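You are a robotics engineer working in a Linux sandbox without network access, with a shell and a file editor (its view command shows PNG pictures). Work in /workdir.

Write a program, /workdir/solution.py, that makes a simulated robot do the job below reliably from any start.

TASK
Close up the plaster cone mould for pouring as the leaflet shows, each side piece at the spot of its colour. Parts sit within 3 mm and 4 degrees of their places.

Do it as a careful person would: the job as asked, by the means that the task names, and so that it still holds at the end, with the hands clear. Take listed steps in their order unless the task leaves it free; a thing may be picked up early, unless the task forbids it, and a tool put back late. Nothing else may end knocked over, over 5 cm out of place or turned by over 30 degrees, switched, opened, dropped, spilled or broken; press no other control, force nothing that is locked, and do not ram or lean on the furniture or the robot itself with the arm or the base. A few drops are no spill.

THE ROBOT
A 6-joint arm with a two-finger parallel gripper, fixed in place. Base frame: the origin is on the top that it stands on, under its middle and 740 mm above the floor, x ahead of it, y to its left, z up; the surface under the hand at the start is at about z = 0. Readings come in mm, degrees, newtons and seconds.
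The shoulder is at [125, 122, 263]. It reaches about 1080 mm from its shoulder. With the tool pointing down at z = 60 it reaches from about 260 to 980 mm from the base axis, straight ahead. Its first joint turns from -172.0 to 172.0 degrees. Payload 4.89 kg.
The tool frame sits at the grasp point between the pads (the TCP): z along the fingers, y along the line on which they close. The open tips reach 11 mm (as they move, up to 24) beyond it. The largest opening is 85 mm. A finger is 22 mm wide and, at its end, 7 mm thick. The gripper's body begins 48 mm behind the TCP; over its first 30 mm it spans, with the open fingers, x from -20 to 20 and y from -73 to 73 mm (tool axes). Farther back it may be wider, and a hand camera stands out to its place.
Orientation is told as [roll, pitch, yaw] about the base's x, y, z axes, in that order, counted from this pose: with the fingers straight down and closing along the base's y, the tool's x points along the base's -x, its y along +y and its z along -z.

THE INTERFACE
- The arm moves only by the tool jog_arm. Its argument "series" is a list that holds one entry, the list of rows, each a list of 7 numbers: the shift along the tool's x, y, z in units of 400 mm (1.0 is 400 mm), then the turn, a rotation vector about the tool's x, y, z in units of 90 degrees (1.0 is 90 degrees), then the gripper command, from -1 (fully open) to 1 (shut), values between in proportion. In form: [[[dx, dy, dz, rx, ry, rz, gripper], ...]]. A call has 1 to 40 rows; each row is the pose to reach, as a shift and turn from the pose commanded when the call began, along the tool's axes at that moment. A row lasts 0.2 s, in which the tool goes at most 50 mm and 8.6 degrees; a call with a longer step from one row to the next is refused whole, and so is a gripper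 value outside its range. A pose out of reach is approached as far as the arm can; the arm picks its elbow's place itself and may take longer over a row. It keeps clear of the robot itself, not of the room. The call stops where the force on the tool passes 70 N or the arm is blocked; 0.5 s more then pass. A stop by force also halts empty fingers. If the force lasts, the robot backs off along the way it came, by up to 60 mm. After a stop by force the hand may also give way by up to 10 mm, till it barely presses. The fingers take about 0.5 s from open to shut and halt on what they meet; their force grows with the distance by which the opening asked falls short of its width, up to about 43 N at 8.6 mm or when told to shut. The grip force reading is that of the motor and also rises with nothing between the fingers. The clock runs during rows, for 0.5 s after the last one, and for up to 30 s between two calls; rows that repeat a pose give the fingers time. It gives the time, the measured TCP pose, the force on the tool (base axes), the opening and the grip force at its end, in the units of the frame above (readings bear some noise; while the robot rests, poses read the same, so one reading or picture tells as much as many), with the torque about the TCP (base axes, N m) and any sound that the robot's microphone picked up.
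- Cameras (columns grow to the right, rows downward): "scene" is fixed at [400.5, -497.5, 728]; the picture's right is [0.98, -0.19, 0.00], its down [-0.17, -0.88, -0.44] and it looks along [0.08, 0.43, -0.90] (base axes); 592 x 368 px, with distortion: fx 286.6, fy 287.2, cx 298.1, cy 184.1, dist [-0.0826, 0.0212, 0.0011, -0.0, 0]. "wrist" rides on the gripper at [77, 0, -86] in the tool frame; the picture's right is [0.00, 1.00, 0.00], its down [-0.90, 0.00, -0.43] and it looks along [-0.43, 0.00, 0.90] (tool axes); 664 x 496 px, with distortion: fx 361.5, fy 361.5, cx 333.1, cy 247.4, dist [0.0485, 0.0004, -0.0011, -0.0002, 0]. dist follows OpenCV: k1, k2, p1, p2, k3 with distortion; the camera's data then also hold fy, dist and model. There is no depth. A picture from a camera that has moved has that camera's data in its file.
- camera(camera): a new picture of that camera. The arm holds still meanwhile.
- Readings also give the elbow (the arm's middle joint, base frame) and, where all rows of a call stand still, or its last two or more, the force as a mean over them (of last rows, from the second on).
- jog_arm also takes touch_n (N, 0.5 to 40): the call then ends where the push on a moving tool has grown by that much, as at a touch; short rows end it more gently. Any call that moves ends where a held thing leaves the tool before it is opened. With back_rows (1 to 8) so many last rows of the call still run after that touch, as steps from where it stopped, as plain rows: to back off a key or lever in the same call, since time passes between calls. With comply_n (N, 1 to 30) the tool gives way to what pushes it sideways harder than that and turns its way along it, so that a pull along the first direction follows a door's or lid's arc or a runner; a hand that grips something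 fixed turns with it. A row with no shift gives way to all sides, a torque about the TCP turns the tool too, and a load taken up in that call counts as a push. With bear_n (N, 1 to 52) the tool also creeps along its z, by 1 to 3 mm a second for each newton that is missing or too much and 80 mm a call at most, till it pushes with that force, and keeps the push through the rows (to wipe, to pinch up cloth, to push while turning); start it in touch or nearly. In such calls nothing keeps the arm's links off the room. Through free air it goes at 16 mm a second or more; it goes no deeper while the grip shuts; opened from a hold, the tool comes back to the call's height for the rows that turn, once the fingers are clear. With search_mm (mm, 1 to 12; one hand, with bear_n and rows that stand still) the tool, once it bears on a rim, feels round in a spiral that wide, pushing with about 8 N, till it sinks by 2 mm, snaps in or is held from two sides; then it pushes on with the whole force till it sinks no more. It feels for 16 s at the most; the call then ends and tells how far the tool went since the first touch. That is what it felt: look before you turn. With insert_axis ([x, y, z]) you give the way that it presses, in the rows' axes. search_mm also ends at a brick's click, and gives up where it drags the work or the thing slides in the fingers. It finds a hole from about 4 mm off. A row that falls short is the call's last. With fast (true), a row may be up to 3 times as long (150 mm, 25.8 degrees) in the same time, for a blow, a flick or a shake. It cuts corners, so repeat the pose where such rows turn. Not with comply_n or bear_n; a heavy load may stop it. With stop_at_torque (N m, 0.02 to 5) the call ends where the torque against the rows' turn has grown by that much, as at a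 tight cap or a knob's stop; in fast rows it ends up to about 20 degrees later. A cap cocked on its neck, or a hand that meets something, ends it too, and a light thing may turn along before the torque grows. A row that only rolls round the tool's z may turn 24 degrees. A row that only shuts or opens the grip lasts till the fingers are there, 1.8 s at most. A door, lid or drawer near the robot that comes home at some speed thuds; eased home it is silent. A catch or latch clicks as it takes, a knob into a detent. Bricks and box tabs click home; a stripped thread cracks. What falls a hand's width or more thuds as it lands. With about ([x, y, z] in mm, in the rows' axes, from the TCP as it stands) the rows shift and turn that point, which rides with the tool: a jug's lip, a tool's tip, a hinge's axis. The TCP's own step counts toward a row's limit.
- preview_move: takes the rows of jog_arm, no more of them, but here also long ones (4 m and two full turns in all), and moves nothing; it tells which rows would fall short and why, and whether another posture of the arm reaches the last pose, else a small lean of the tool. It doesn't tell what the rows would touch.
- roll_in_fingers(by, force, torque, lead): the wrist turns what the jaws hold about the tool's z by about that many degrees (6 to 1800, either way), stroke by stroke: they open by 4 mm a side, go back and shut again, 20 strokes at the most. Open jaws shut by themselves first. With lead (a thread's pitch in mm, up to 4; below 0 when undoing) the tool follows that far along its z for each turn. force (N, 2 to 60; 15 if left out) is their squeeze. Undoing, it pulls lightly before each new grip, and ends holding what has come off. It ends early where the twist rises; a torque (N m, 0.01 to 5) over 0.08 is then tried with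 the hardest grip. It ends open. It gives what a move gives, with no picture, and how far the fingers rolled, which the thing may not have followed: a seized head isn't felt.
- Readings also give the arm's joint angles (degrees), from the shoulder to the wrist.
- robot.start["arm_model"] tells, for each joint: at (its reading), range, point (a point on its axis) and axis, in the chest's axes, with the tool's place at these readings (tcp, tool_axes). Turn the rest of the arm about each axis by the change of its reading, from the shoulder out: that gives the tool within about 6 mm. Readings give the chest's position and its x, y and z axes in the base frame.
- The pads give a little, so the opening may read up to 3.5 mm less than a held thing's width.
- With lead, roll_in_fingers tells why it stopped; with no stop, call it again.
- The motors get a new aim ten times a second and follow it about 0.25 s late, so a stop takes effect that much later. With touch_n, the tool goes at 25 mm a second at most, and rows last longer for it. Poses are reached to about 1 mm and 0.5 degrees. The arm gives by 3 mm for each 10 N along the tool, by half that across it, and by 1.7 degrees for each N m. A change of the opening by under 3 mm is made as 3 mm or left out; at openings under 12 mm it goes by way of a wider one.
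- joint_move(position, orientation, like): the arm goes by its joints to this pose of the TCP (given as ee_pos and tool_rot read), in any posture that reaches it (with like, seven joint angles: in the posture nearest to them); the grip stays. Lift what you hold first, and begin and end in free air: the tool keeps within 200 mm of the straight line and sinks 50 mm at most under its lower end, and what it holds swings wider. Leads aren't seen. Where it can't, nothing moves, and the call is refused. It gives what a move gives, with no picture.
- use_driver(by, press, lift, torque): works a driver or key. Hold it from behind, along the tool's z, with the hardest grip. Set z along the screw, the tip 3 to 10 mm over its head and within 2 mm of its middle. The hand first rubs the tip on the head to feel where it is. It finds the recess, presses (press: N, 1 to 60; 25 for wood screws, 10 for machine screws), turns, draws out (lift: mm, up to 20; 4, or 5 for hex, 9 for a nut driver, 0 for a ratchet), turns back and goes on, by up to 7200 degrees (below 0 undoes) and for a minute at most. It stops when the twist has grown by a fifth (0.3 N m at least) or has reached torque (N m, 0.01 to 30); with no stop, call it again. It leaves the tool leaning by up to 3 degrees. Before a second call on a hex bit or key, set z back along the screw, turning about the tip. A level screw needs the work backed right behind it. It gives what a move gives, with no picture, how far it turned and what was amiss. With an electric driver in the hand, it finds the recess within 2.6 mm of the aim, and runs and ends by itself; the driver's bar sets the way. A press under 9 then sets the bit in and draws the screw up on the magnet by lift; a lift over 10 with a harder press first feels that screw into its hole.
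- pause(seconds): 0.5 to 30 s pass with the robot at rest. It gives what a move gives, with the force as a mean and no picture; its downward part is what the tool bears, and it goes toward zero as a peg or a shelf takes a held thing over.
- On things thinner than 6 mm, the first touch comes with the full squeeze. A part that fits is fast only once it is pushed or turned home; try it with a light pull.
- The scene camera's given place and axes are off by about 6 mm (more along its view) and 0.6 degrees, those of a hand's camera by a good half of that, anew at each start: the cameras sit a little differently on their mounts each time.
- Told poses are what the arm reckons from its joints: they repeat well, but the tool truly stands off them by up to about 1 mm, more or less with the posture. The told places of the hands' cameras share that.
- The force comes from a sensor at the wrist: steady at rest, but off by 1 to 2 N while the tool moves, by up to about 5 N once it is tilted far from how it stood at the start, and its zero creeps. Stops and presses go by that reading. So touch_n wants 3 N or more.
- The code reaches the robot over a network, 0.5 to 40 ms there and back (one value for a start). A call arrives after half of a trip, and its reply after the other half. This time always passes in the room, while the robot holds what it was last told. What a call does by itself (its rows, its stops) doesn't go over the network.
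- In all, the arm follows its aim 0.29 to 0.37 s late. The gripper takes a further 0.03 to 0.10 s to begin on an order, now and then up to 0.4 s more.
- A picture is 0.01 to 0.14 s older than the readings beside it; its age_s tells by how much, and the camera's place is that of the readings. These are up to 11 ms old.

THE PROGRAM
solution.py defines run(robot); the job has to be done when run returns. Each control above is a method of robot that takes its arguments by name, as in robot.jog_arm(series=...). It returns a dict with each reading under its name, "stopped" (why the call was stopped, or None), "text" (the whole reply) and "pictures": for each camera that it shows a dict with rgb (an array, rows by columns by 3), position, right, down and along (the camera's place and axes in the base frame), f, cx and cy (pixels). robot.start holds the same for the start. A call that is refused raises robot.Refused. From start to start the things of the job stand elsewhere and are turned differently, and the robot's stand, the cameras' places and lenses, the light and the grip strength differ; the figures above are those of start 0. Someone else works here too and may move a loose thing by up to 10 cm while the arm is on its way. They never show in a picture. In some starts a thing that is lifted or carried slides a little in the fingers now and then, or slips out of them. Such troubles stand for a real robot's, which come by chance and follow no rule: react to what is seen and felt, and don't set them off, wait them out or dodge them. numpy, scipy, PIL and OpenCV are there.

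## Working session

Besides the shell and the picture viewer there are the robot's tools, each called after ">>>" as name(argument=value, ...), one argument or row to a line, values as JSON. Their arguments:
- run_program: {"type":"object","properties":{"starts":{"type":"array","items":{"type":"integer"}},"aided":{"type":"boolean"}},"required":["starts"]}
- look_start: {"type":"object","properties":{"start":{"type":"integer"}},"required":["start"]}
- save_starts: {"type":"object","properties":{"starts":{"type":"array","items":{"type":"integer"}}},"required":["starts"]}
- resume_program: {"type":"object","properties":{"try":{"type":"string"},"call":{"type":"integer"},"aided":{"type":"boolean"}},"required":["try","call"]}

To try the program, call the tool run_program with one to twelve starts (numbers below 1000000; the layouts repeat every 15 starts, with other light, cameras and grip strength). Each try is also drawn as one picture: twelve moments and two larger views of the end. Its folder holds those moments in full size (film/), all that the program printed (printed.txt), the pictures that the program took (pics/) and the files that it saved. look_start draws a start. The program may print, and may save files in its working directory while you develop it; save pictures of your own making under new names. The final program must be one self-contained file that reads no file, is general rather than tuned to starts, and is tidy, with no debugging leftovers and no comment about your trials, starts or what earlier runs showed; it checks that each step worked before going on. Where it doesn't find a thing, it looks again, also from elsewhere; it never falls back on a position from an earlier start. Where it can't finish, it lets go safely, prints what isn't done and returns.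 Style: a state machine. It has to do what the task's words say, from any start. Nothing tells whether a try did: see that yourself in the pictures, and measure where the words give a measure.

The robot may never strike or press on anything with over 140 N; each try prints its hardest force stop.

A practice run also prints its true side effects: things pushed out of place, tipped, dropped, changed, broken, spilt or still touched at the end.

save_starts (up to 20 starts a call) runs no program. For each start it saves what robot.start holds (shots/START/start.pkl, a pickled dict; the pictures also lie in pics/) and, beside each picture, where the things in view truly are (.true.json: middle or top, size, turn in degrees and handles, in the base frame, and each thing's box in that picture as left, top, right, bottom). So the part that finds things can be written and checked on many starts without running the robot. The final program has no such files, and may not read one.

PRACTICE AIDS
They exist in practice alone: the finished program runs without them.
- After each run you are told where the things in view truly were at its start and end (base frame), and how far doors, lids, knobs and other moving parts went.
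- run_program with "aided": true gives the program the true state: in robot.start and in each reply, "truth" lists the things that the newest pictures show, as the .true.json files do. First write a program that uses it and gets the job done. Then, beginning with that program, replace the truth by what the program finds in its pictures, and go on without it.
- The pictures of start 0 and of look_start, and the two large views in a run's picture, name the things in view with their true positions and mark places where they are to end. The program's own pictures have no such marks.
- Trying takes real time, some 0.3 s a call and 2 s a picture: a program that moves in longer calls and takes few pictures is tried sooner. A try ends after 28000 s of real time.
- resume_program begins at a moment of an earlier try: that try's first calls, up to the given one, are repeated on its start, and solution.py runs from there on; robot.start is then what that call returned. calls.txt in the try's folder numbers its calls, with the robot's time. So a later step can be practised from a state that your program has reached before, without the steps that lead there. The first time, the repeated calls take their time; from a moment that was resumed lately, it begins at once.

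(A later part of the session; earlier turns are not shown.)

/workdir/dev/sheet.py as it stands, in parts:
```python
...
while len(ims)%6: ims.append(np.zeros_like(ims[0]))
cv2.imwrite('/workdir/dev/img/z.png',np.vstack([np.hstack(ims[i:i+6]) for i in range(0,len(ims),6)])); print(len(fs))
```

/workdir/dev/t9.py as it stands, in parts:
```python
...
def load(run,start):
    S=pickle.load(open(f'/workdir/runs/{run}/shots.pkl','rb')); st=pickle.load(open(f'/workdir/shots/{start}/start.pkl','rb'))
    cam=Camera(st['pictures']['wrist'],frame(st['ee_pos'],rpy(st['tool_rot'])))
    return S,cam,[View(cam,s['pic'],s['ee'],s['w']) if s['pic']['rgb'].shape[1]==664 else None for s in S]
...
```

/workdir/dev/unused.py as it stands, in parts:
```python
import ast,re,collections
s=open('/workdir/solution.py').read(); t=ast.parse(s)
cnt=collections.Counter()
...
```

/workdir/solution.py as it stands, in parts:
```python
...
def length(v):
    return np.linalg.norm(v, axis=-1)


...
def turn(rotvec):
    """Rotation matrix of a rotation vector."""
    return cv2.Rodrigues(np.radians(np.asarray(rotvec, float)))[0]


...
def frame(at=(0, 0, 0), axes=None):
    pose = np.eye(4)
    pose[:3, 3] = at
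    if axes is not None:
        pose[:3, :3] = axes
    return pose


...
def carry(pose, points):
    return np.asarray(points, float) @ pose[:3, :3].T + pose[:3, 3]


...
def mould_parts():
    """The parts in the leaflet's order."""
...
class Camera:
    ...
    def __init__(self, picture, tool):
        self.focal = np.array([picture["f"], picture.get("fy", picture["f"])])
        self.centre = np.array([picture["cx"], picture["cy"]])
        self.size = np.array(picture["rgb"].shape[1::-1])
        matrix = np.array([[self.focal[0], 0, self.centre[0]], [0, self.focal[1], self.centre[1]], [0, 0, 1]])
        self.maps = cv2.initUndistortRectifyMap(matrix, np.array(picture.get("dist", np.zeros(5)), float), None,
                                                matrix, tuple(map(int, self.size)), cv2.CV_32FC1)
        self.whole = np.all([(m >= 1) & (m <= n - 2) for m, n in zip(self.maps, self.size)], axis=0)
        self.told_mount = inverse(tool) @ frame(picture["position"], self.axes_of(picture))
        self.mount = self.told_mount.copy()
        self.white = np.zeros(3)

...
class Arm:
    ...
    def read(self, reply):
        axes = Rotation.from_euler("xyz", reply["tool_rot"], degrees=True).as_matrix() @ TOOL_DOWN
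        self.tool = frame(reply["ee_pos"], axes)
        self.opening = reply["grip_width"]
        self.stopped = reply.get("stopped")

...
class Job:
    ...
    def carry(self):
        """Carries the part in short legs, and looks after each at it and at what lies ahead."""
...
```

>>> run_program(
  starts=[1012,1013,1014,1015,1016,1017,1018,1019,1020,1021,1022,1023],
)

```text
start 1012: the program ran to its end; ended at 493 s after 392 calls; force stops 0; side effects: none; picture: runs/039_start1012/film.png
truly, at the start (base frame, mm): mould foot middle [486.0, -350.0, 18.0], turned -84.0 degrees; mould tip insert middle [436.0, -213.0, 12.0], turned -155.0 degrees; red spotted mould piece middle [337.0, -186.0, 48.0], turned 118.0 degrees; blue spotted mould piece middle [690.0, -232.0, 48.0], turned -136.0 degrees; yellow spotted mould piece middle [549.0, -179.0, 48.0], turned 29.0 degrees; green spotted mould piece middle [314.0, -443.0, 48.0], turned 59.0 degrees; mould hoop middle [185.0, -270.0, 9.0], turned 70.0 degrees; mould cover middle [802.0, -273.0, 18.0], turned -112.0 degrees; pouring funnel middle [665.0, -368.0, 31.0], turned 64.0 degrees; leaflet middle [496.0, 2.0, 133.0], turned -1.0 degrees; drilled block middle [770.0, -385.0, 16.0], turned 0.0 degrees
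truly, at the end (base frame, mm): mould foot middle [486.0, -350.0, 18.0], turned -84.0 degrees; red spotted mould piece middle [507.0, -370.0, 76.0], turned -84.0 degrees; yellow spotted mould piece middle [457.0, -327.0, 76.0], turned -84.0 degrees; green spotted mould piece middle [462.0, -375.0, 76.0], turned -84.0 degrees; mould hoop middle [486.0, -350.0, 87.0], turned 96.0 degrees; mould cover middle [486.0, -350.0, 135.0], turned -132.0 degrees; pouring funnel middle [486.0, -350.0, 158.0], turned 54.0 degrees; leaflet middle [496.0, 2.0, 133.0], turned -1.0 degrees
carry: the yellow piece is not gripped well
The mould is closed.

start 1013: the program ran to its end; ended at 502 s after 388 calls; force stops 0; side effects: none; picture: runs/039_start1013/film.png
truly, at the start (base frame, mm): mould foot middle [428.0, -369.0, 18.0], turned -4.0 degrees; mould tip insert middle [282.0, -430.0, 12.0], turned 127.0 degrees; red spotted mould piece middle [202.0, -233.0, 48.0], turned -156.0 degrees; blue spotted mould piece middle [591.0, -384.0, 48.0], turned -70.0 degrees; yellow spotted mould piece middle [536.0, -200.0, 48.0], turned 36.0 degrees; green spotted mould piece middle [207.0, -471.0, 48.0], turned 58.0 degrees; mould hoop middle [67.0, -419.0, 9.0], turned 93.0 degrees; mould cover middle [743.0, -301.0, 18.0], turned 66.0 degrees; pouring funnel middle [752.0, -512.0, 31.0], turned 58.0 degrees; leaflet middle [467.0, -34.0, 133.0], turned -6.0 degrees
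truly, at the end (base frame, mm): mould foot middle [428.0, -369.0, 18.0], turned -4.0 degrees; red spotted mould piece middle [452.0, -352.0, 76.0], turned -4.0 degrees; blue spotted mould piece middle [404.0, -347.0, 76.0], turned -4.0 degrees; yellow spotted mould piece middle [401.0, -393.0, 76.0], turned -4.0 degrees; green spotted mould piece middle [449.0, -396.0, 76.0], turned -5.0 degrees; mould hoop middle [429.0, -369.0, 87.0], turned 176.0 degrees; mould cover middle [429.0, -369.0, 135.0], turned 44.0 degrees; pouring funnel middle [429.0, -368.0, 158.0], turned 34.0 degrees; leaflet middle [468.0, -31.0, 133.0], turned -5.0 degrees
The mould is closed.

start 1014: the program ran to its end; ended at 516 s after 394 calls; force stops 0; side effects: none; picture: runs/039_start1014/film.png
truly, at the start (base frame, mm): mould foot middle [524.0, -239.0, 18.0], turned -100.0 degrees; mould tip insert middle [461.0, -456.0, 12.0], turned -119.0 degrees; red spotted mould piece middle [307.0, -326.0, 48.0], turned -108.0 degrees; blue spotted mould piece middle [573.0, -389.0, 48.0], turned -77.0 degrees; yellow spotted mould piece middle [676.0, -322.0, 48.0], turned 160.0 degrees; green spotted mould piece middle [386.0, -436.0, 48.0], turned 160.0 degrees; mould hoop middle [141.0, -330.0, 9.0], turned 64.0 degrees; mould cover middle [900.0, -158.0, 18.0], turned -83.0 degrees; pouring funnel middle [606.0, -483.0, 31.0], turned 124.0 degrees; leaflet middle [450.0, 4.0, 133.0], turned 0.0 degrees; plaster cone cast middle [870.0, 40.0, 49.0], turned 0.0 degrees
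truly, at the end (base frame, mm): mould foot middle [524.0, -239.0, 18.0], turned -100.0 degrees; red spotted mould piece middle [539.0, -265.0, 76.0], turned -100.0 degrees; blue spotted mould piece middle [548.0, -217.0, 76.0], turned -99.0 degrees; yellow spotted mould piece middle [503.0, -211.0, 76.0], turned -100.0 degrees; green spotted mould piece middle [494.0, -258.0, 76.0], turned -100.0 degrees; mould hoop middle [524.0, -240.0, 87.0], turned 81.0 degrees; mould cover middle [524.0, -240.0, 135.0], turned -106.0 degrees; pouring funnel middle [524.0, -240.0, 158.0], turned 137.0 degrees; leaflet middle [450.0, 8.0, 133.0], turned 0.0 degrees
The mould is closed.

start 1015: the program ran to its end; ended at 525 s after 412 calls; force stops 0; side effects: none; picture: runs/039_start1015/film.png
truly, at the start (base frame, mm): mould foot middle [510.0, -300.0, 18.0], turned 74.0 degrees; mould tip insert middle [551.0, -492.0, 12.0], turned -29.0 degrees; red spotted mould piece middle [343.0, -276.0, 48.0], turned 37.0 degrees; blue spotted mould piece middle [659.0, -460.0, 48.0], turned -124.0 degrees; yellow spotted mould piece middle [669.0, -221.0, 48.0], turned -121.0 degrees; green spotted mould piece middle [465.0, -451.0, 48.0], turned -11.0 degrees; mould hoop middle [101.0, -331.0, 9.0], turned -62.0 degrees; mould cover middle [889.0, -231.0, 18.0], turned 66.0 degrees; pouring funnel middle [856.0, -406.0, 31.0], turned 82.0 degrees; leaflet middle [463.0, -54.0, 133.0], turned 5.0 degrees
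truly, at the end (base frame, mm): mould foot middle [510.0, -300.0, 18.0], turned 74.0 degrees; red spotted mould piece middle [498.0, -273.0, 76.0], turned 74.0 degrees; blue spotted mould piece middle [484.0, -319.0, 76.0], turned 73.0 degrees; yellow spotted mould piece middle [527.0, -332.0, 76.0], turned 74.0 degrees; green spotted mould piece middle [541.0, -286.0, 76.0], turned 73.0 degrees; mould hoop middle [510.0, -300.0, 87.0], turned 73.0 degrees; mould cover middle [509.0, -300.0, 135.0], turned 47.0 degrees; pouring funnel middle [510.0, -300.0, 158.0], turned 64.0 degrees; leaflet middle [463.0, -53.0, 133.0], turned 5.0 degrees
The mould is closed.

start 1016: the program ran to its end; ended at 640 s after 478 calls; force stops 0; side effects: none; picture: runs/039_start1016/film.png
truly, at the start (base frame, mm): mould foot middle [437.0, -337.0, 18.0], turned -173.0 degrees; mould tip insert middle [740.0, -204.0, 12.0], turned 72.0 degrees; red spotted mould piece middle [397.0, -161.0, 48.0], turned 114.0 degrees; blue spotted mould piece middle [525.0, -171.0, 48.0], turned -144.0 degrees; yellow spotted mould piece middle [726.0, -79.0, 48.0], turned 145.0 degrees; green spotted mould piece middle [226.0, -226.0, 48.0], turned -84.0 degrees; mould hoop middle [150.0, -379.0, 9.0], turned -49.0 degrees; mould cover middle [858.0, -205.0, 18.0], turned 141.0 degrees; pouring funnel middle [633.0, -345.0, 31.0], turned -108.0 degrees; plaster cone cast middle [870.0, 40.0, 49.0], turned 0.0 degrees; plaster cone cast middle [970.0, 90.0, 49.0], turned 0.0 degrees; leaflet middle [450.0, 15.0, 133.0], turned -7.0 degrees
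truly, at the end (base frame, mm): mould foot middle [437.0, -337.0, 18.0], turned -173.0 degrees; red spotted mould piece middle [416.0, -360.0, 76.0], turned -172.0 degrees; blue spotted mould piece middle [465.0, -354.0, 76.0], turned -172.0 degrees; yellow spotted mould piece middle [459.0, -308.0, 76.0], turned -172.0 degrees; green spotted mould piece middle [411.0, -315.0, 76.0], turned -172.0 degrees; mould hoop middle [437.0, -338.0, 87.0], turned 8.0 degrees; mould cover middle [437.0, -338.0, 135.0], turned 106.0 degrees; pouring funnel middle [437.0, -339.0, 158.0], turned -116.0 degrees; leaflet middle [449.0, 17.0, 133.0], turned -7.0 degrees
pick: the blue piece is not where it was
carry: the yellow piece is not gripped well
carry: the green piece is not gripped well
The mould is closed.

start 1017: the program ran to its end; ended at 535 s after 414 calls; force stops 0; side effects: none; picture: runs/039_start1017/film.png
truly, at the start (base frame, mm): mould foot middle [484.0, -378.0, 18.0], turned 179.0 degrees; mould tip insert middle [447.0, -242.0, 12.0], turned 129.0 degrees; red spotted mould piece middle [323.0, -206.0, 48.0], turned 67.0 degrees; blue spotted mould piece middle [682.0, -333.0, 48.0], turned -13.0 degrees; yellow spotted mould piece middle [735.0, -106.0, 48.0], turned 156.0 degrees; green spotted mould piece middle [279.0, -381.0, 48.0], turned -56.0 degrees; mould hoop middle [106.0, -311.0, 9.0], turned 159.0 degrees; mould cover middle [914.0, -382.0, 18.0], turned 166.0 degrees; pouring funnel middle [707.0, -457.0, 31.0], turned -153.0 degrees; drilled block middle [770.0, -385.0, 16.0], turned 0.0 degrees; leaflet middle [459.0, -13.0, 133.0], turned 1.0 degrees
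truly, at the end (base frame, mm): mould foot middle [484.0, -378.0, 18.0], turned 179.0 degrees; red spotted mould piece middle [461.0, -397.0, 76.0], turned 179.0 degrees; blue spotted mould piece middle [509.0, -399.0, 76.0], turned 179.0 degrees; yellow spotted mould piece middle [510.0, -353.0, 76.0], turned 179.0 degrees; green spotted mould piece middle [461.0, -352.0, 76.0], turned 179.0 degrees; mould hoop middle [484.0, -378.0, 87.0], turned 179.0 degrees; mould cover middle [484.0, -378.0, 135.0], turned 131.0 degrees; pouring funnel middle [484.0, -378.0, 158.0], turned -168.0 degrees; leaflet middle [460.0, -10.0, 133.0], turned 1.0 degrees
pick: the tip insert is not where it was
The mould is closed.

start 1018: the program ran to its end; ended at 608 s after 447 calls; force stops 0; side effects: none; picture: runs/039_start1018/film.png
truly, at the start (base frame, mm): mould foot middle [271.0, 472.0, 18.0], turned 101.0 degrees; mould tip insert middle [427.0, 518.0, 12.0], turned 20.0 degrees; red spotted mould piece middle [232.0, 265.0, 48.0], turned 177.0 degrees; blue spotted mould piece middle [307.0, 664.0, 48.0], turned 36.0 degrees; yellow spotted mould piece middle [226.0, 637.0, 48.0], turned -83.0 degrees; green spotted mould piece middle [336.0, 244.0, 48.0], turned 33.0 degrees; mould hoop middle [357.0, 45.0, 9.0], turned 71.0 degrees; mould cover middle [185.0, 800.0, 18.0], turned -99.0 degrees; pouring funnel middle [442.0, 702.0, 17.0], turned -178.0 degrees
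truly, at the end (base frame, mm): mould foot middle [271.0, 472.0, 18.0], turned 101.0 degrees; red spotted mould piece middle [248.0, 491.0, 76.0], turned 101.0 degrees; blue spotted mould piece middle [255.0, 443.0, 76.0], turned 101.0 degrees; yellow spotted mould piece middle [301.0, 451.0, 76.0], turned 101.0 degrees; green spotted mould piece middle [291.0, 500.0, 76.0], turned 101.0 degrees; mould hoop middle [270.0, 472.0, 87.0], turned 100.0 degrees; mould cover middle [270.0, 472.0, 135.0], turned -112.0 degrees; pouring funnel middle [270.0, 472.0, 158.0], turned -162.0 degrees; leaflet middle [-4.0, 454.0, 133.0], turned 107.0 degrees
pick: the yellow piece is not where it was
carry: the green piece has left the hand
carry: stopped in row 5: the held thing left the tool; the commanded pose is now the measured one
The mould is closed.

start 1019: the program ran to its end; ended at 548 s after 446 calls; force stops 0; side effects: none; picture: runs/039_start1019/film.png
truly, at the start (base frame, mm): mould foot middle [476.0, -355.0, 18.0], turned 94.0 degrees; mould tip insert middle [241.0, -408.0, 12.0], turned -4.0 degrees; red spotted mould piece middle [274.0, -262.0, 48.0], turned -129.0 degrees; blue spotted mould piece middle [627.0, -353.0, 48.0], turned -137.0 degrees; yellow spotted mould piece middle [650.0, -205.0, 48.0], turned -54.0 degrees; green spotted mould piece middle [313.0, -418.0, 48.0], turned 63.0 degrees; mould hoop middle [102.0, -355.0, 9.0], turned -145.0 degrees; mould cover middle [889.0, -336.0, 18.0], turned -42.0 degrees; pouring funnel middle [741.0, -263.0, 31.0], turned -134.0 degrees; plaster cone cast middle [870.0, -10.0, 49.0], turned 0.0 degrees; plaster cone cast middle [970.0, 40.0, 49.0], turned 0.0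 degrees; leaflet middle [454.0, -32.0, 133.0], turned 7.0 degrees
truly, at the end (base frame, mm): mould foot middle [476.0, -355.0, 18.0], turned 94.0 degrees; red spotted mould piece middle [455.0, -333.0, 76.0], turned 94.0 degrees; blue spotted mould piece middle [458.0, -382.0, 76.0], turned 94.0 degrees; yellow spotted mould piece middle [504.0, -379.0, 76.0], turned 94.0 degrees; green spotted mould piece middle [501.0, -330.0, 76.0], turned 94.0 degrees; mould hoop middle [476.0, -355.0, 87.0], turned -86.0 degrees; mould cover middle [476.0, -355.0, 135.0], turned -71.0 degrees; pouring funnel middle [475.0, -356.0, 158.0], turned -160.0 degrees; leaflet middle [454.0, -30.0, 133.0], turned 7.0 degrees
The mould is closed.

start 1020: the program ran to its end; ended at 505 s after 408 calls; force stops 0; side effects: none; picture: runs/039_start1020/film.png
truly, at the start (base frame, mm): mould foot middle [436.0, -413.0, 18.0], turned -173.0 degrees; mould tip insert middle [771.0, -205.0, 12.0], turned -60.0 degrees; red spotted mould piece middle [269.0, -304.0, 48.0], turned -79.0 degrees; blue spotted mould piece middle [596.0, -445.0, 48.0], turned -45.0 degrees; yellow spotted mould piece middle [690.0, -259.0, 48.0], turned -152.0 degrees; green spotted mould piece middle [290.0, -435.0, 48.0], turned -153.0 degrees; mould hoop middle [91.0, -403.0, 9.0], turned -49.0 degrees; mould cover middle [926.0, -334.0, 18.0], turned -109.0 degrees; pouring funnel middle [602.0, -262.0, 31.0], turned 98.0 degrees; plaster cone cast middle [870.0, -10.0, 49.0], turned 0.0 degrees; plaster cone cast middle [970.0, 40.0, 49.0], turned 0.0 degrees; leaflet middle [437.0, -30.0, 133.0], turned 8.0 degrees
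truly, at the end (base frame, mm): mould foot middle [436.0, -413.0, 18.0], turned -173.0 degrees; red spotted mould piece middle [415.0, -435.0, 76.0], turned -173.0 degrees; blue spotted mould piece middle [464.0, -430.0, 76.0], turned -173.0 degrees; yellow spotted mould piece middle [458.0, -385.0, 76.0], turned -173.0 degrees; green spotted mould piece middle [410.0, -390.0, 76.0], turned -174.0 degrees; mould hoop middle [436.0, -413.0, 87.0], turned 6.0 degrees; mould cover middle [435.0, -414.0, 135.0], turned -147.0 degrees; pouring funnel middle [435.0, -415.0, 158.0], turned 75.0 degrees; leaflet middle [437.0, -28.0, 133.0], turned 8.0 degrees
The mould is closed.

start 1021: the program ran to its end; ended at 517 s after 404 calls; force stops 0; side effects: none; picture: runs/039_start1021/film.png
truly, at the start (base frame, mm): mould foot middle [532.0, 31.0, 18.0], turned -60.0 degrees; mould tip insert middle [759.0, 231.0, 12.0], turned 133.0 degrees; red spotted mould piece middle [355.0, -22.0, 48.0], turned 95.0 degrees; blue spotted mould piece middle [715.0, 102.0, 48.0], turned 80.0 degrees; yellow spotted mould piece middle [572.0, 258.0, 48.0], turned 122.0 degrees; green spotted mould piece middle [523.0, -179.0, 48.0], turned 72.0 degrees; mould hoop middle [302.0, -191.0, 9.0], turned 4.0 degrees; mould cover middle [714.0, 331.0, 18.0], turned 6.0 degrees; pouring funnel middle [843.0, 195.0, 31.0], turned 180.0 degrees
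truly, at the end (base frame, mm): mould foot middle [532.0, 31.0, 18.0], turned -60.0 degrees; red spotted mould piece middle [560.0, 20.0, 76.0], turned -61.0 degrees; blue spotted mould piece middle [537.0, 64.0, 76.0], turned -61.0 degrees; yellow spotted mould piece middle [497.0, 41.0, 76.0], turned -61.0 degrees; green spotted mould piece middle [521.0, -1.0, 76.0], turned -60.0 degrees; mould hoop middle [532.0, 31.0, 87.0], turned 119.0 degrees; mould cover middle [533.0, 31.0, 135.0], turned -22.0 degrees; pouring funnel middle [533.0, 30.0, 158.0], turned 164.0 degrees; leaflet middle [385.0, 317.0, 133.0], turned 38.0 degrees
The mould is closed.

start 1022: the program ran to its end; ended at 501 s after 385 calls; force stops 0; side effects: none; picture: runs/039_start1022/film.png
truly, at the start (base frame, mm): mould foot middle [564.0, -454.0, 18.0], turned -88.0 degrees; mould tip insert middle [525.0, -270.0, 12.0], turned -100.0 degrees; red spotted mould piece middle [452.0, -306.0, 48.0], turned 114.0 degrees; blue spotted mould piece middle [645.0, -255.0, 48.0], turned -114.0 degrees; yellow spotted mould piece middle [784.0, -253.0, 48.0], turned 91.0 degrees; green spotted mould piece middle [324.0, -389.0, 48.0], turned 132.0 degrees; mould hoop middle [168.0, -430.0, 9.0], turned 127.0 degrees; mould cover middle [932.0, -220.0, 18.0], turned 73.0 degrees; pouring funnel middle [890.0, -434.0, 31.0], turned 138.0 degrees; leaflet middle [481.0, -34.0, 133.0], turned -9.0 degrees
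truly, at the end (base frame, mm): mould foot middle [564.0, -454.0, 18.0], turned -88.0 degrees; red spotted mould piece middle [584.0, -475.0, 76.0], turned -88.0 degrees; yellow spotted mould piece middle [538.0, -429.0, 76.0], turned -88.0 degrees; green spotted mould piece middle [539.0, -477.0, 76.0], turned -88.0 degrees; mould hoop middle [564.0, -454.0, 87.0], turned 92.0 degrees; mould cover middle [564.0, -454.0, 135.0], turned 44.0 degrees; pouring funnel middle [563.0, -454.0, 158.0], turned 116.0 degrees; drilled block middle [770.0, -435.0, 16.0], turned 0.0 degrees
pick: the cover is not where it was
The mould is closed.

start 1023: the program ran to its end; ended at 491 s after 381 calls; force stops 0; side effects: none; picture: runs/039_start1023/film.png
truly, at the start (base frame, mm): mould foot middle [284.0, 296.0, 18.0], turned -84.0 degrees; mould tip insert middle [416.0, 544.0, 12.0], turned 46.0 degrees; red spotted mould piece middle [319.0, 124.0, 48.0], turned -137.0 degrees; blue spotted mould piece middle [310.0, 505.0, 48.0], turned -27.0 degrees; yellow spotted mould piece middle [194.0, 570.0, 48.0], turned -92.0 degrees; green spotted mould piece middle [450.0, 242.0, 48.0], turned 16.0 degrees; mould hoop middle [256.0, -19.0, 9.0], turned 155.0 degrees; mould cover middle [255.0, 760.0, 18.0], turned -51.0 degrees; pouring funnel middle [440.0, 462.0, 31.0], turned -173.0 degrees
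truly, at the end (base frame, mm): mould foot middle [284.0, 296.0, 18.0], turned -84.0 degrees; red spotted mould piece middle [305.0, 275.0, 76.0], turned -84.0 degrees; blue spotted mould piece middle [302.0, 323.0, 76.0], turned -85.0 degrees; green spotted mould piece middle [261.0, 271.0, 76.0], turned -84.0 degrees; mould hoop middle [285.0, 296.0, 87.0], turned -84.0 degrees; mould cover middle [284.0, 296.0, 135.0], turned -78.0 degrees; pouring funnel middle [285.0, 296.0, 158.0], turned 171.0 degrees
pick: the cover is not where it was
The mould is closed.
```

```bash
cd /workdir && cat > dev/final_check.py <<'E'
import sys,glob,json,cv2,numpy as np
exec(open('/workdir/solution.py').read())
END={1012:((486,-350,-84),(507,-370,-84),None,(457,-327,-84),(462,-375,-84),(486,-350,96),(486,-350),(486,-350)),
1013:((428,-369,-4),(452,-352,-4),(404,-347,-4),(401,-393,-4),(449,-396,-5),(429,-369,176),(429,-369),(429,-368)),
1014:((524,-239,-100),(539,-265,-100),(548,-217,-99),(503,-211,-100),(494,-258,-100),(524,-240,81),(524,-240),(524,-240)),
1015:((510,-300,74),(498,-273,74),(484,-319,73),(527,-332,74),(541,-286,73),(510,-300,73),(509,-300),(510,-300)),
1016:((437,-337,-173),(416,-360,-172),(465,-354,-172),(459,-308,-172),(411,-315,-172),(437,-338,8),(437,-338),(437,-339)),
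1017:((484,-378,179),(461,-397,179),(509,-399,179),(510,-353,179),(461,-352,179),(484,-378,179),(484,-378),(484,-378)),
1018:((271,472,101),(248,491,101),(255,443,101),(301,451,101),(291,500,101),(270,472,100),(270,472),(270,472)),
1019:((476,-355,94),(455,-333,94),(458,-382,94),(504,-379,94),(501,-330,94),(476,-355,-86),(476,-355),(475,-356)),
1020:((436,-413,-173),(415,-435,-173),(464,-430,-173),(458,-385,-173),(410,-390,-174),(436,-413,6),(435,-414),(435,-415)),
1021:((532,31,-60),(560,20,-61),(537,64,-61),(497,41,-61),(521,-1,-60),(532,31,119),(533,31),(533,30)),
1022:((564,-454,-88),(584,-475,-88),None,(538,-429,-88),(539,-477,-88),(564,-454,92),(564,-454),(563,-454)),
1023:((284,296,-84),(305,275,-84),(302,323,-85),None,(261,271,-84),(285,296,-84),(284,296),(285,296))}
parts=mould_parts()[1:]; tiles=[]
for s,(f,*ps) in END.items():
    F=frame([f[0],f[1],0],turn(Z*f[2]))
    e=[length((carry(F,p.mesh.middle)[:2]-q[:2])) for p,q in zip(parts,ps) if q]
    y=[abs((q[2]-f[2]+p.period/2)%p.period-p.period/2) for p,q in zip(parts,ps) if q and p.period]
    print(s,'worst mm',round(max(e),1),'worst deg',max(y))
    picks={}
    for j in sorted(glob.glob(f'/workdir/runs/039_start{s}/pics/*_wrist.json')):
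        c=json.load(open(j)); t=np.array(c['position'])+280*np.array(c['along'])
        if length(t[:2]-f[:2])<9:
            for k,z in (('a',37),('b',76.5),('c',109.5)):
                if abs(t[2]-z)<6: picks[k]=j
    for k in 'abc':
        im=cv2.imread(picks[k][:-4]+'png'); h,w=im.shape[:2]; r=int(w*.21)
        im=cv2.resize(im[h//2-r:h//2+r,w//2-r:w//2+r],(176,176),interpolation=cv2.INTER_AREA)
        if k=='a': cv2.putText(im,str(s),(2,14),0,.5,(0,255,255),2)
        tiles.append(im)
cv2.imwrite('/workdir/dev/img/z.png',np.vstack([np.hstack(tiles[i:i+9]) for i in range(0,36,9)]))
E
python dev/final_check.py
```

```text
1012 worst mm 0.7 worst deg 0.0
1013 worst mm 1.4 worst deg 1.0
1014 worst mm 1.6 worst deg 1.0
1015 worst mm 1.0 worst deg 1.0
1016 worst mm 2.0 worst deg 1.0
1017 worst mm 1.0 worst deg 0.0
1018 worst mm 1.5 worst deg 1.0
1019 worst mm 1.4 worst deg 0.0
1020 worst mm 2.2 worst deg 1.0
1021 worst mm 1.4 worst deg 1.0
1022 worst mm 1.0 worst deg 0.0
1023 worst mm 1.0 worst deg 1.0
```

View /workdir/dev/img/z.png

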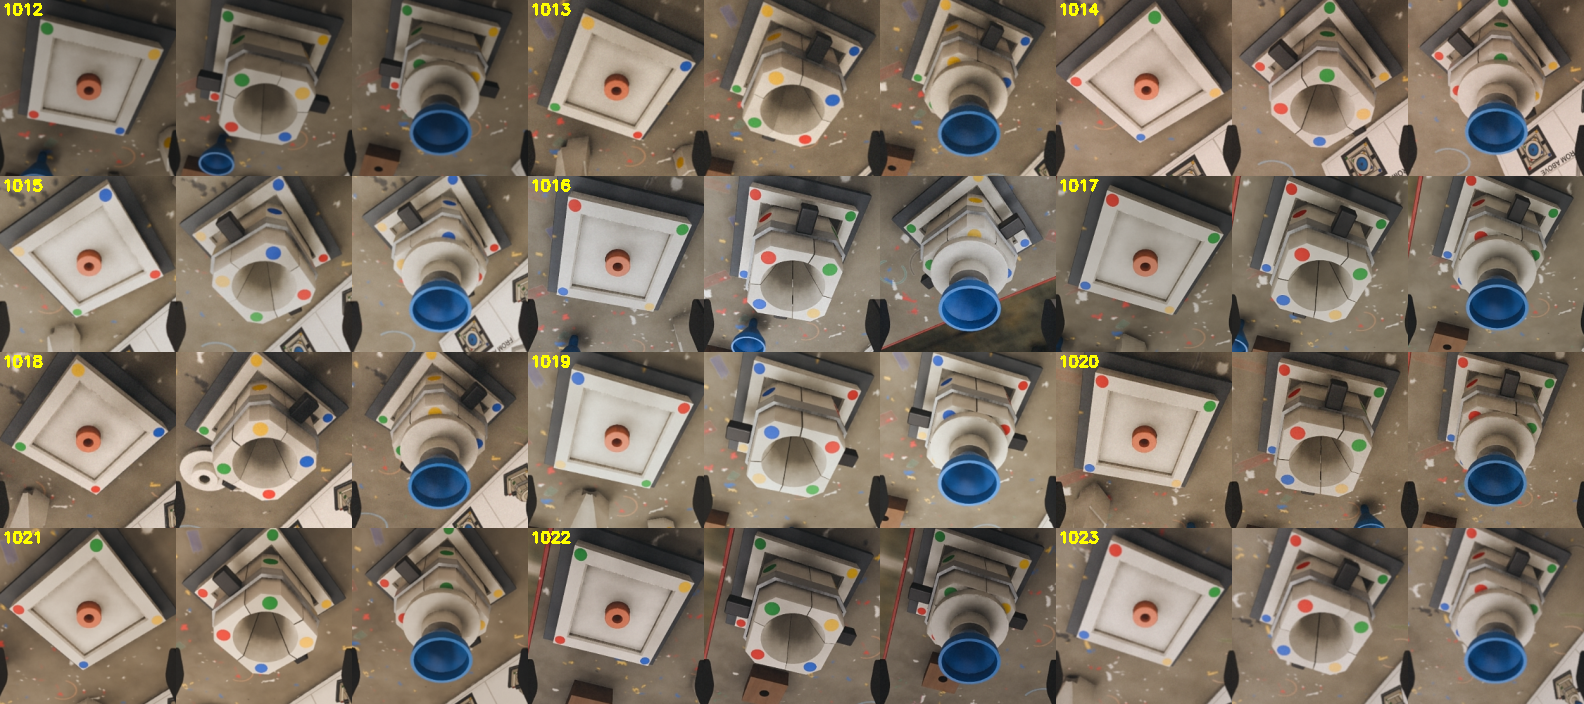

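```bash
cd /workdir && python - <<'E'
import glob,cv2,numpy as np
rows=[]
for s in (1012,1016,1018):
    calls=[l.split() for l in open(f'runs/039_start{s}/calls.txt')]
    ps=[int(c[0]) for c in calls if c[-1]=='pause']; print(s,ps)
    fs=sorted(glob.glob(f'runs/039_start{s}/pics/*_wrist.png')); ns=[int(f.split('/')[-1][:3]) for f in fs]
    last=-99
    for p in ps:
        if p-last<12: continue
        last=p; k=int(np.searchsorted(ns,p)); row=[]
        for i in range(k-2,k+3):
            im=cv2.resize(cv2.imread(fs[i]),(266,198),interpolation=cv2.INTER_AREA); cv2.putText(im,f'{s}/{ns[i]}',(3,16),0,.55,(0,255,255),2); row.append(im)
        rows.append(np.hstack(row))
cv2.imwrite('dev/img/z.png',np.vstack(rows))
E
md5sum solution.py dev/solution_039.py
```

```text
1012 [170]
1016 [222, 294]
1018 [237, 349]
a111641cc2676435fc68be8b3dac4398  solution.py
a111641cc2676435fc68be8b3dac4398  dev/solution_039.py
```

View /workdir/dev/img/z.png

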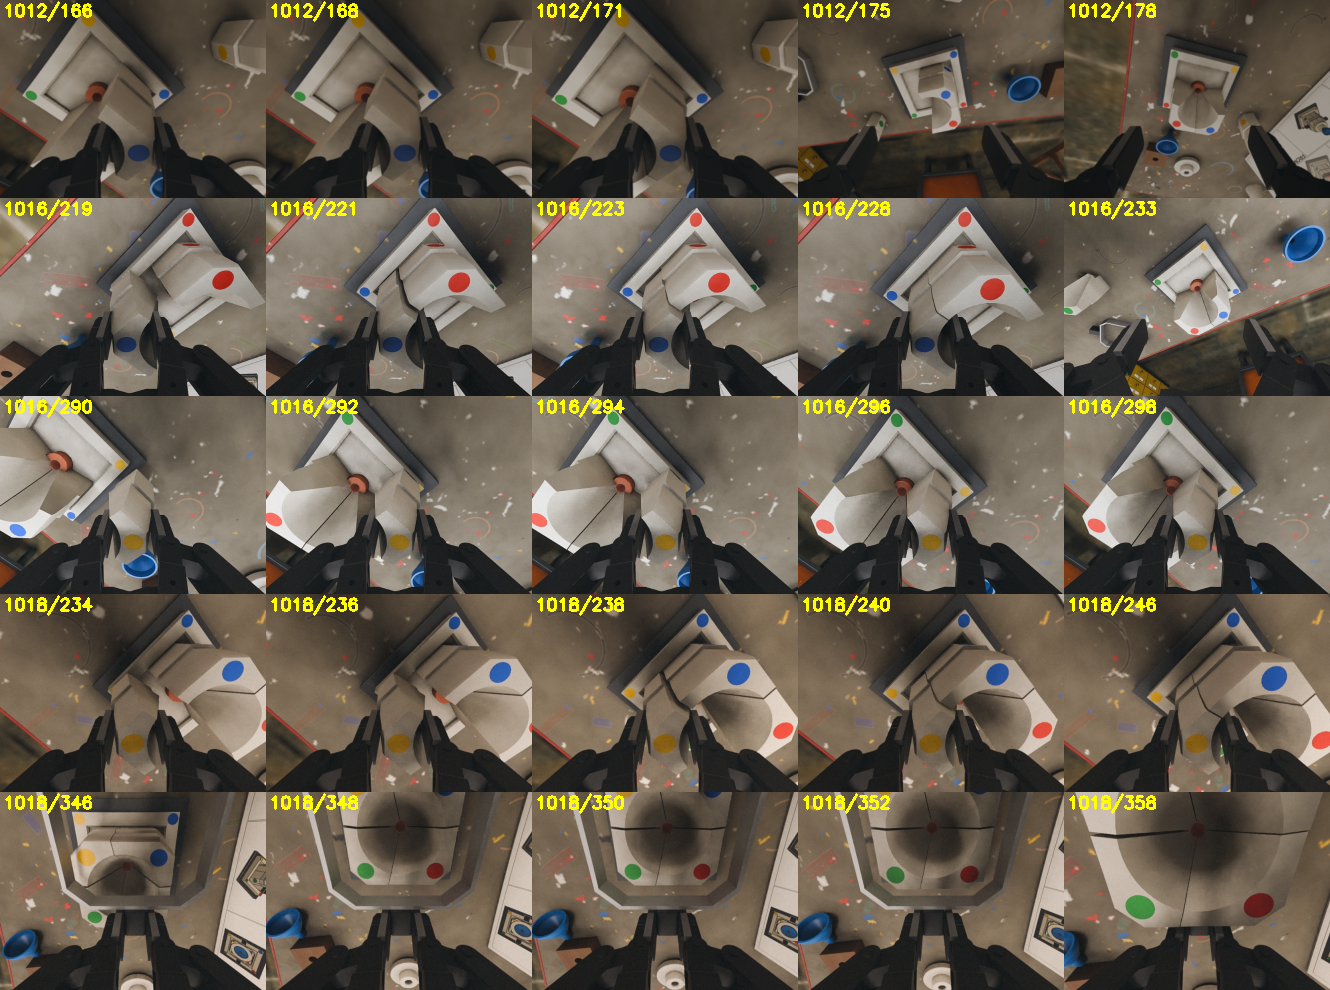

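```bash
cd /workdir && python - <<'E'
import glob,cv2,numpy as np
rows=[]
for s in (1012,1016,1018):
    calls=[l.split() for l in open(f'runs/039_start{s}/calls.txt')]
    fs=sorted(glob.glob(f'runs/039_start{s}/pics/*_wrist.png'))[1:]
    cams=[int(c[0]) for c in calls if c[-1]=='camera']; print(s,len(cams),len(fs))
    for p in [int(c[0]) for c in calls if c[-1]=='pause']:
        k=int(np.searchsorted(cams,p)); row=[]
        for i in range(k-2,k+3):
            im=cv2.resize(cv2.imread(fs[i]),(266,198),interpolation=cv2.INTER_AREA); cv2.putText(im,f'{s}/{cams[i]}',(3,16),0,.55,(0,255,255),2); row.append(im)
        rows.append(np.hstack(row))
cv2.imwrite('dev/img/z.png',np.vstack(rows))
E
```

```text
1012 158 158
1016 183 183
1018 182 182
```

View /workdir/dev/img/z.png

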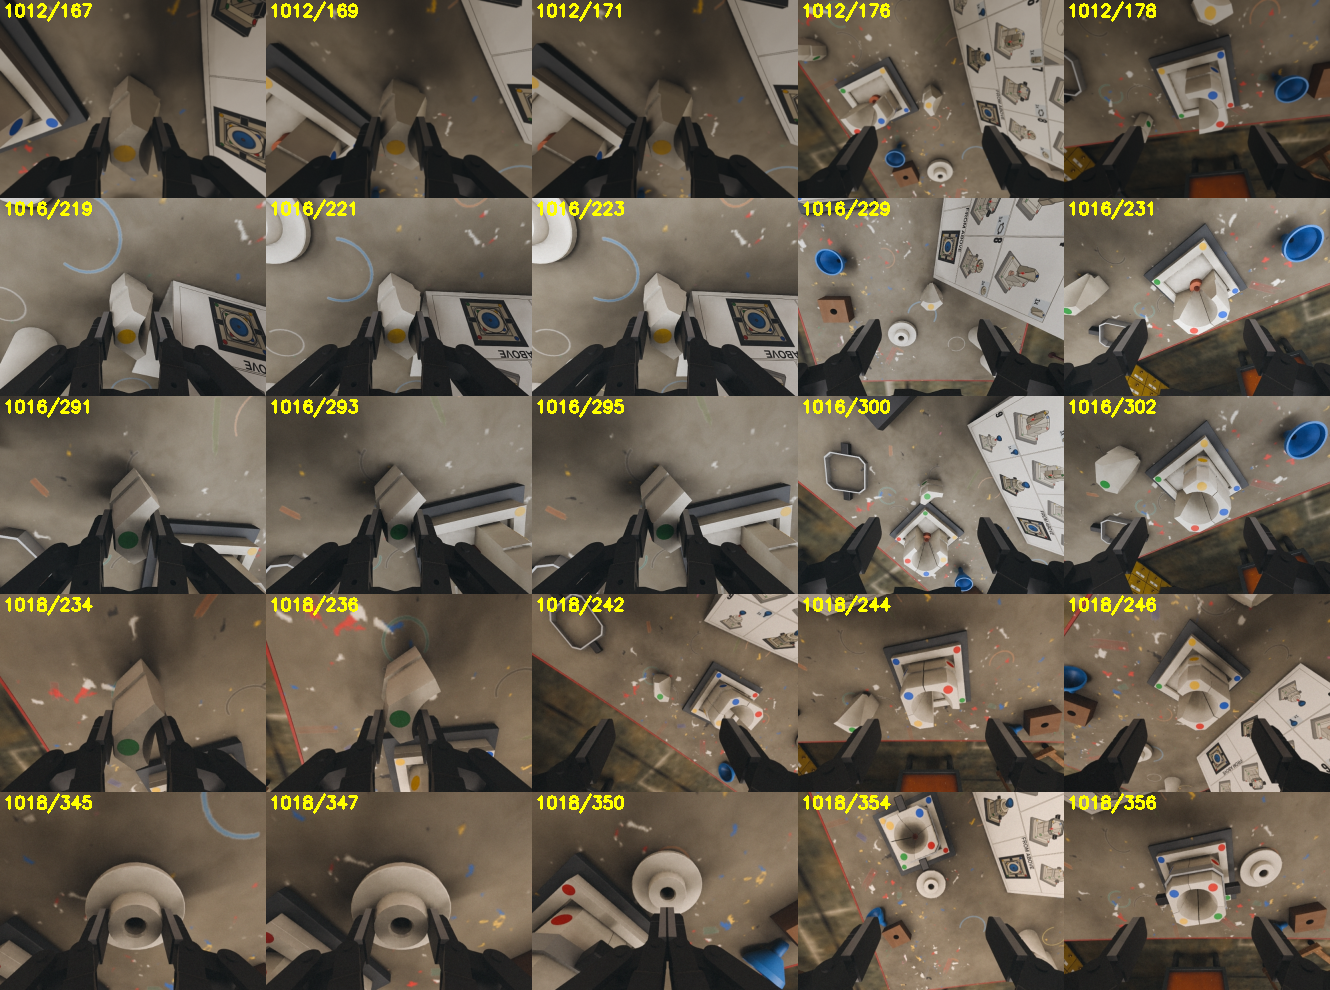

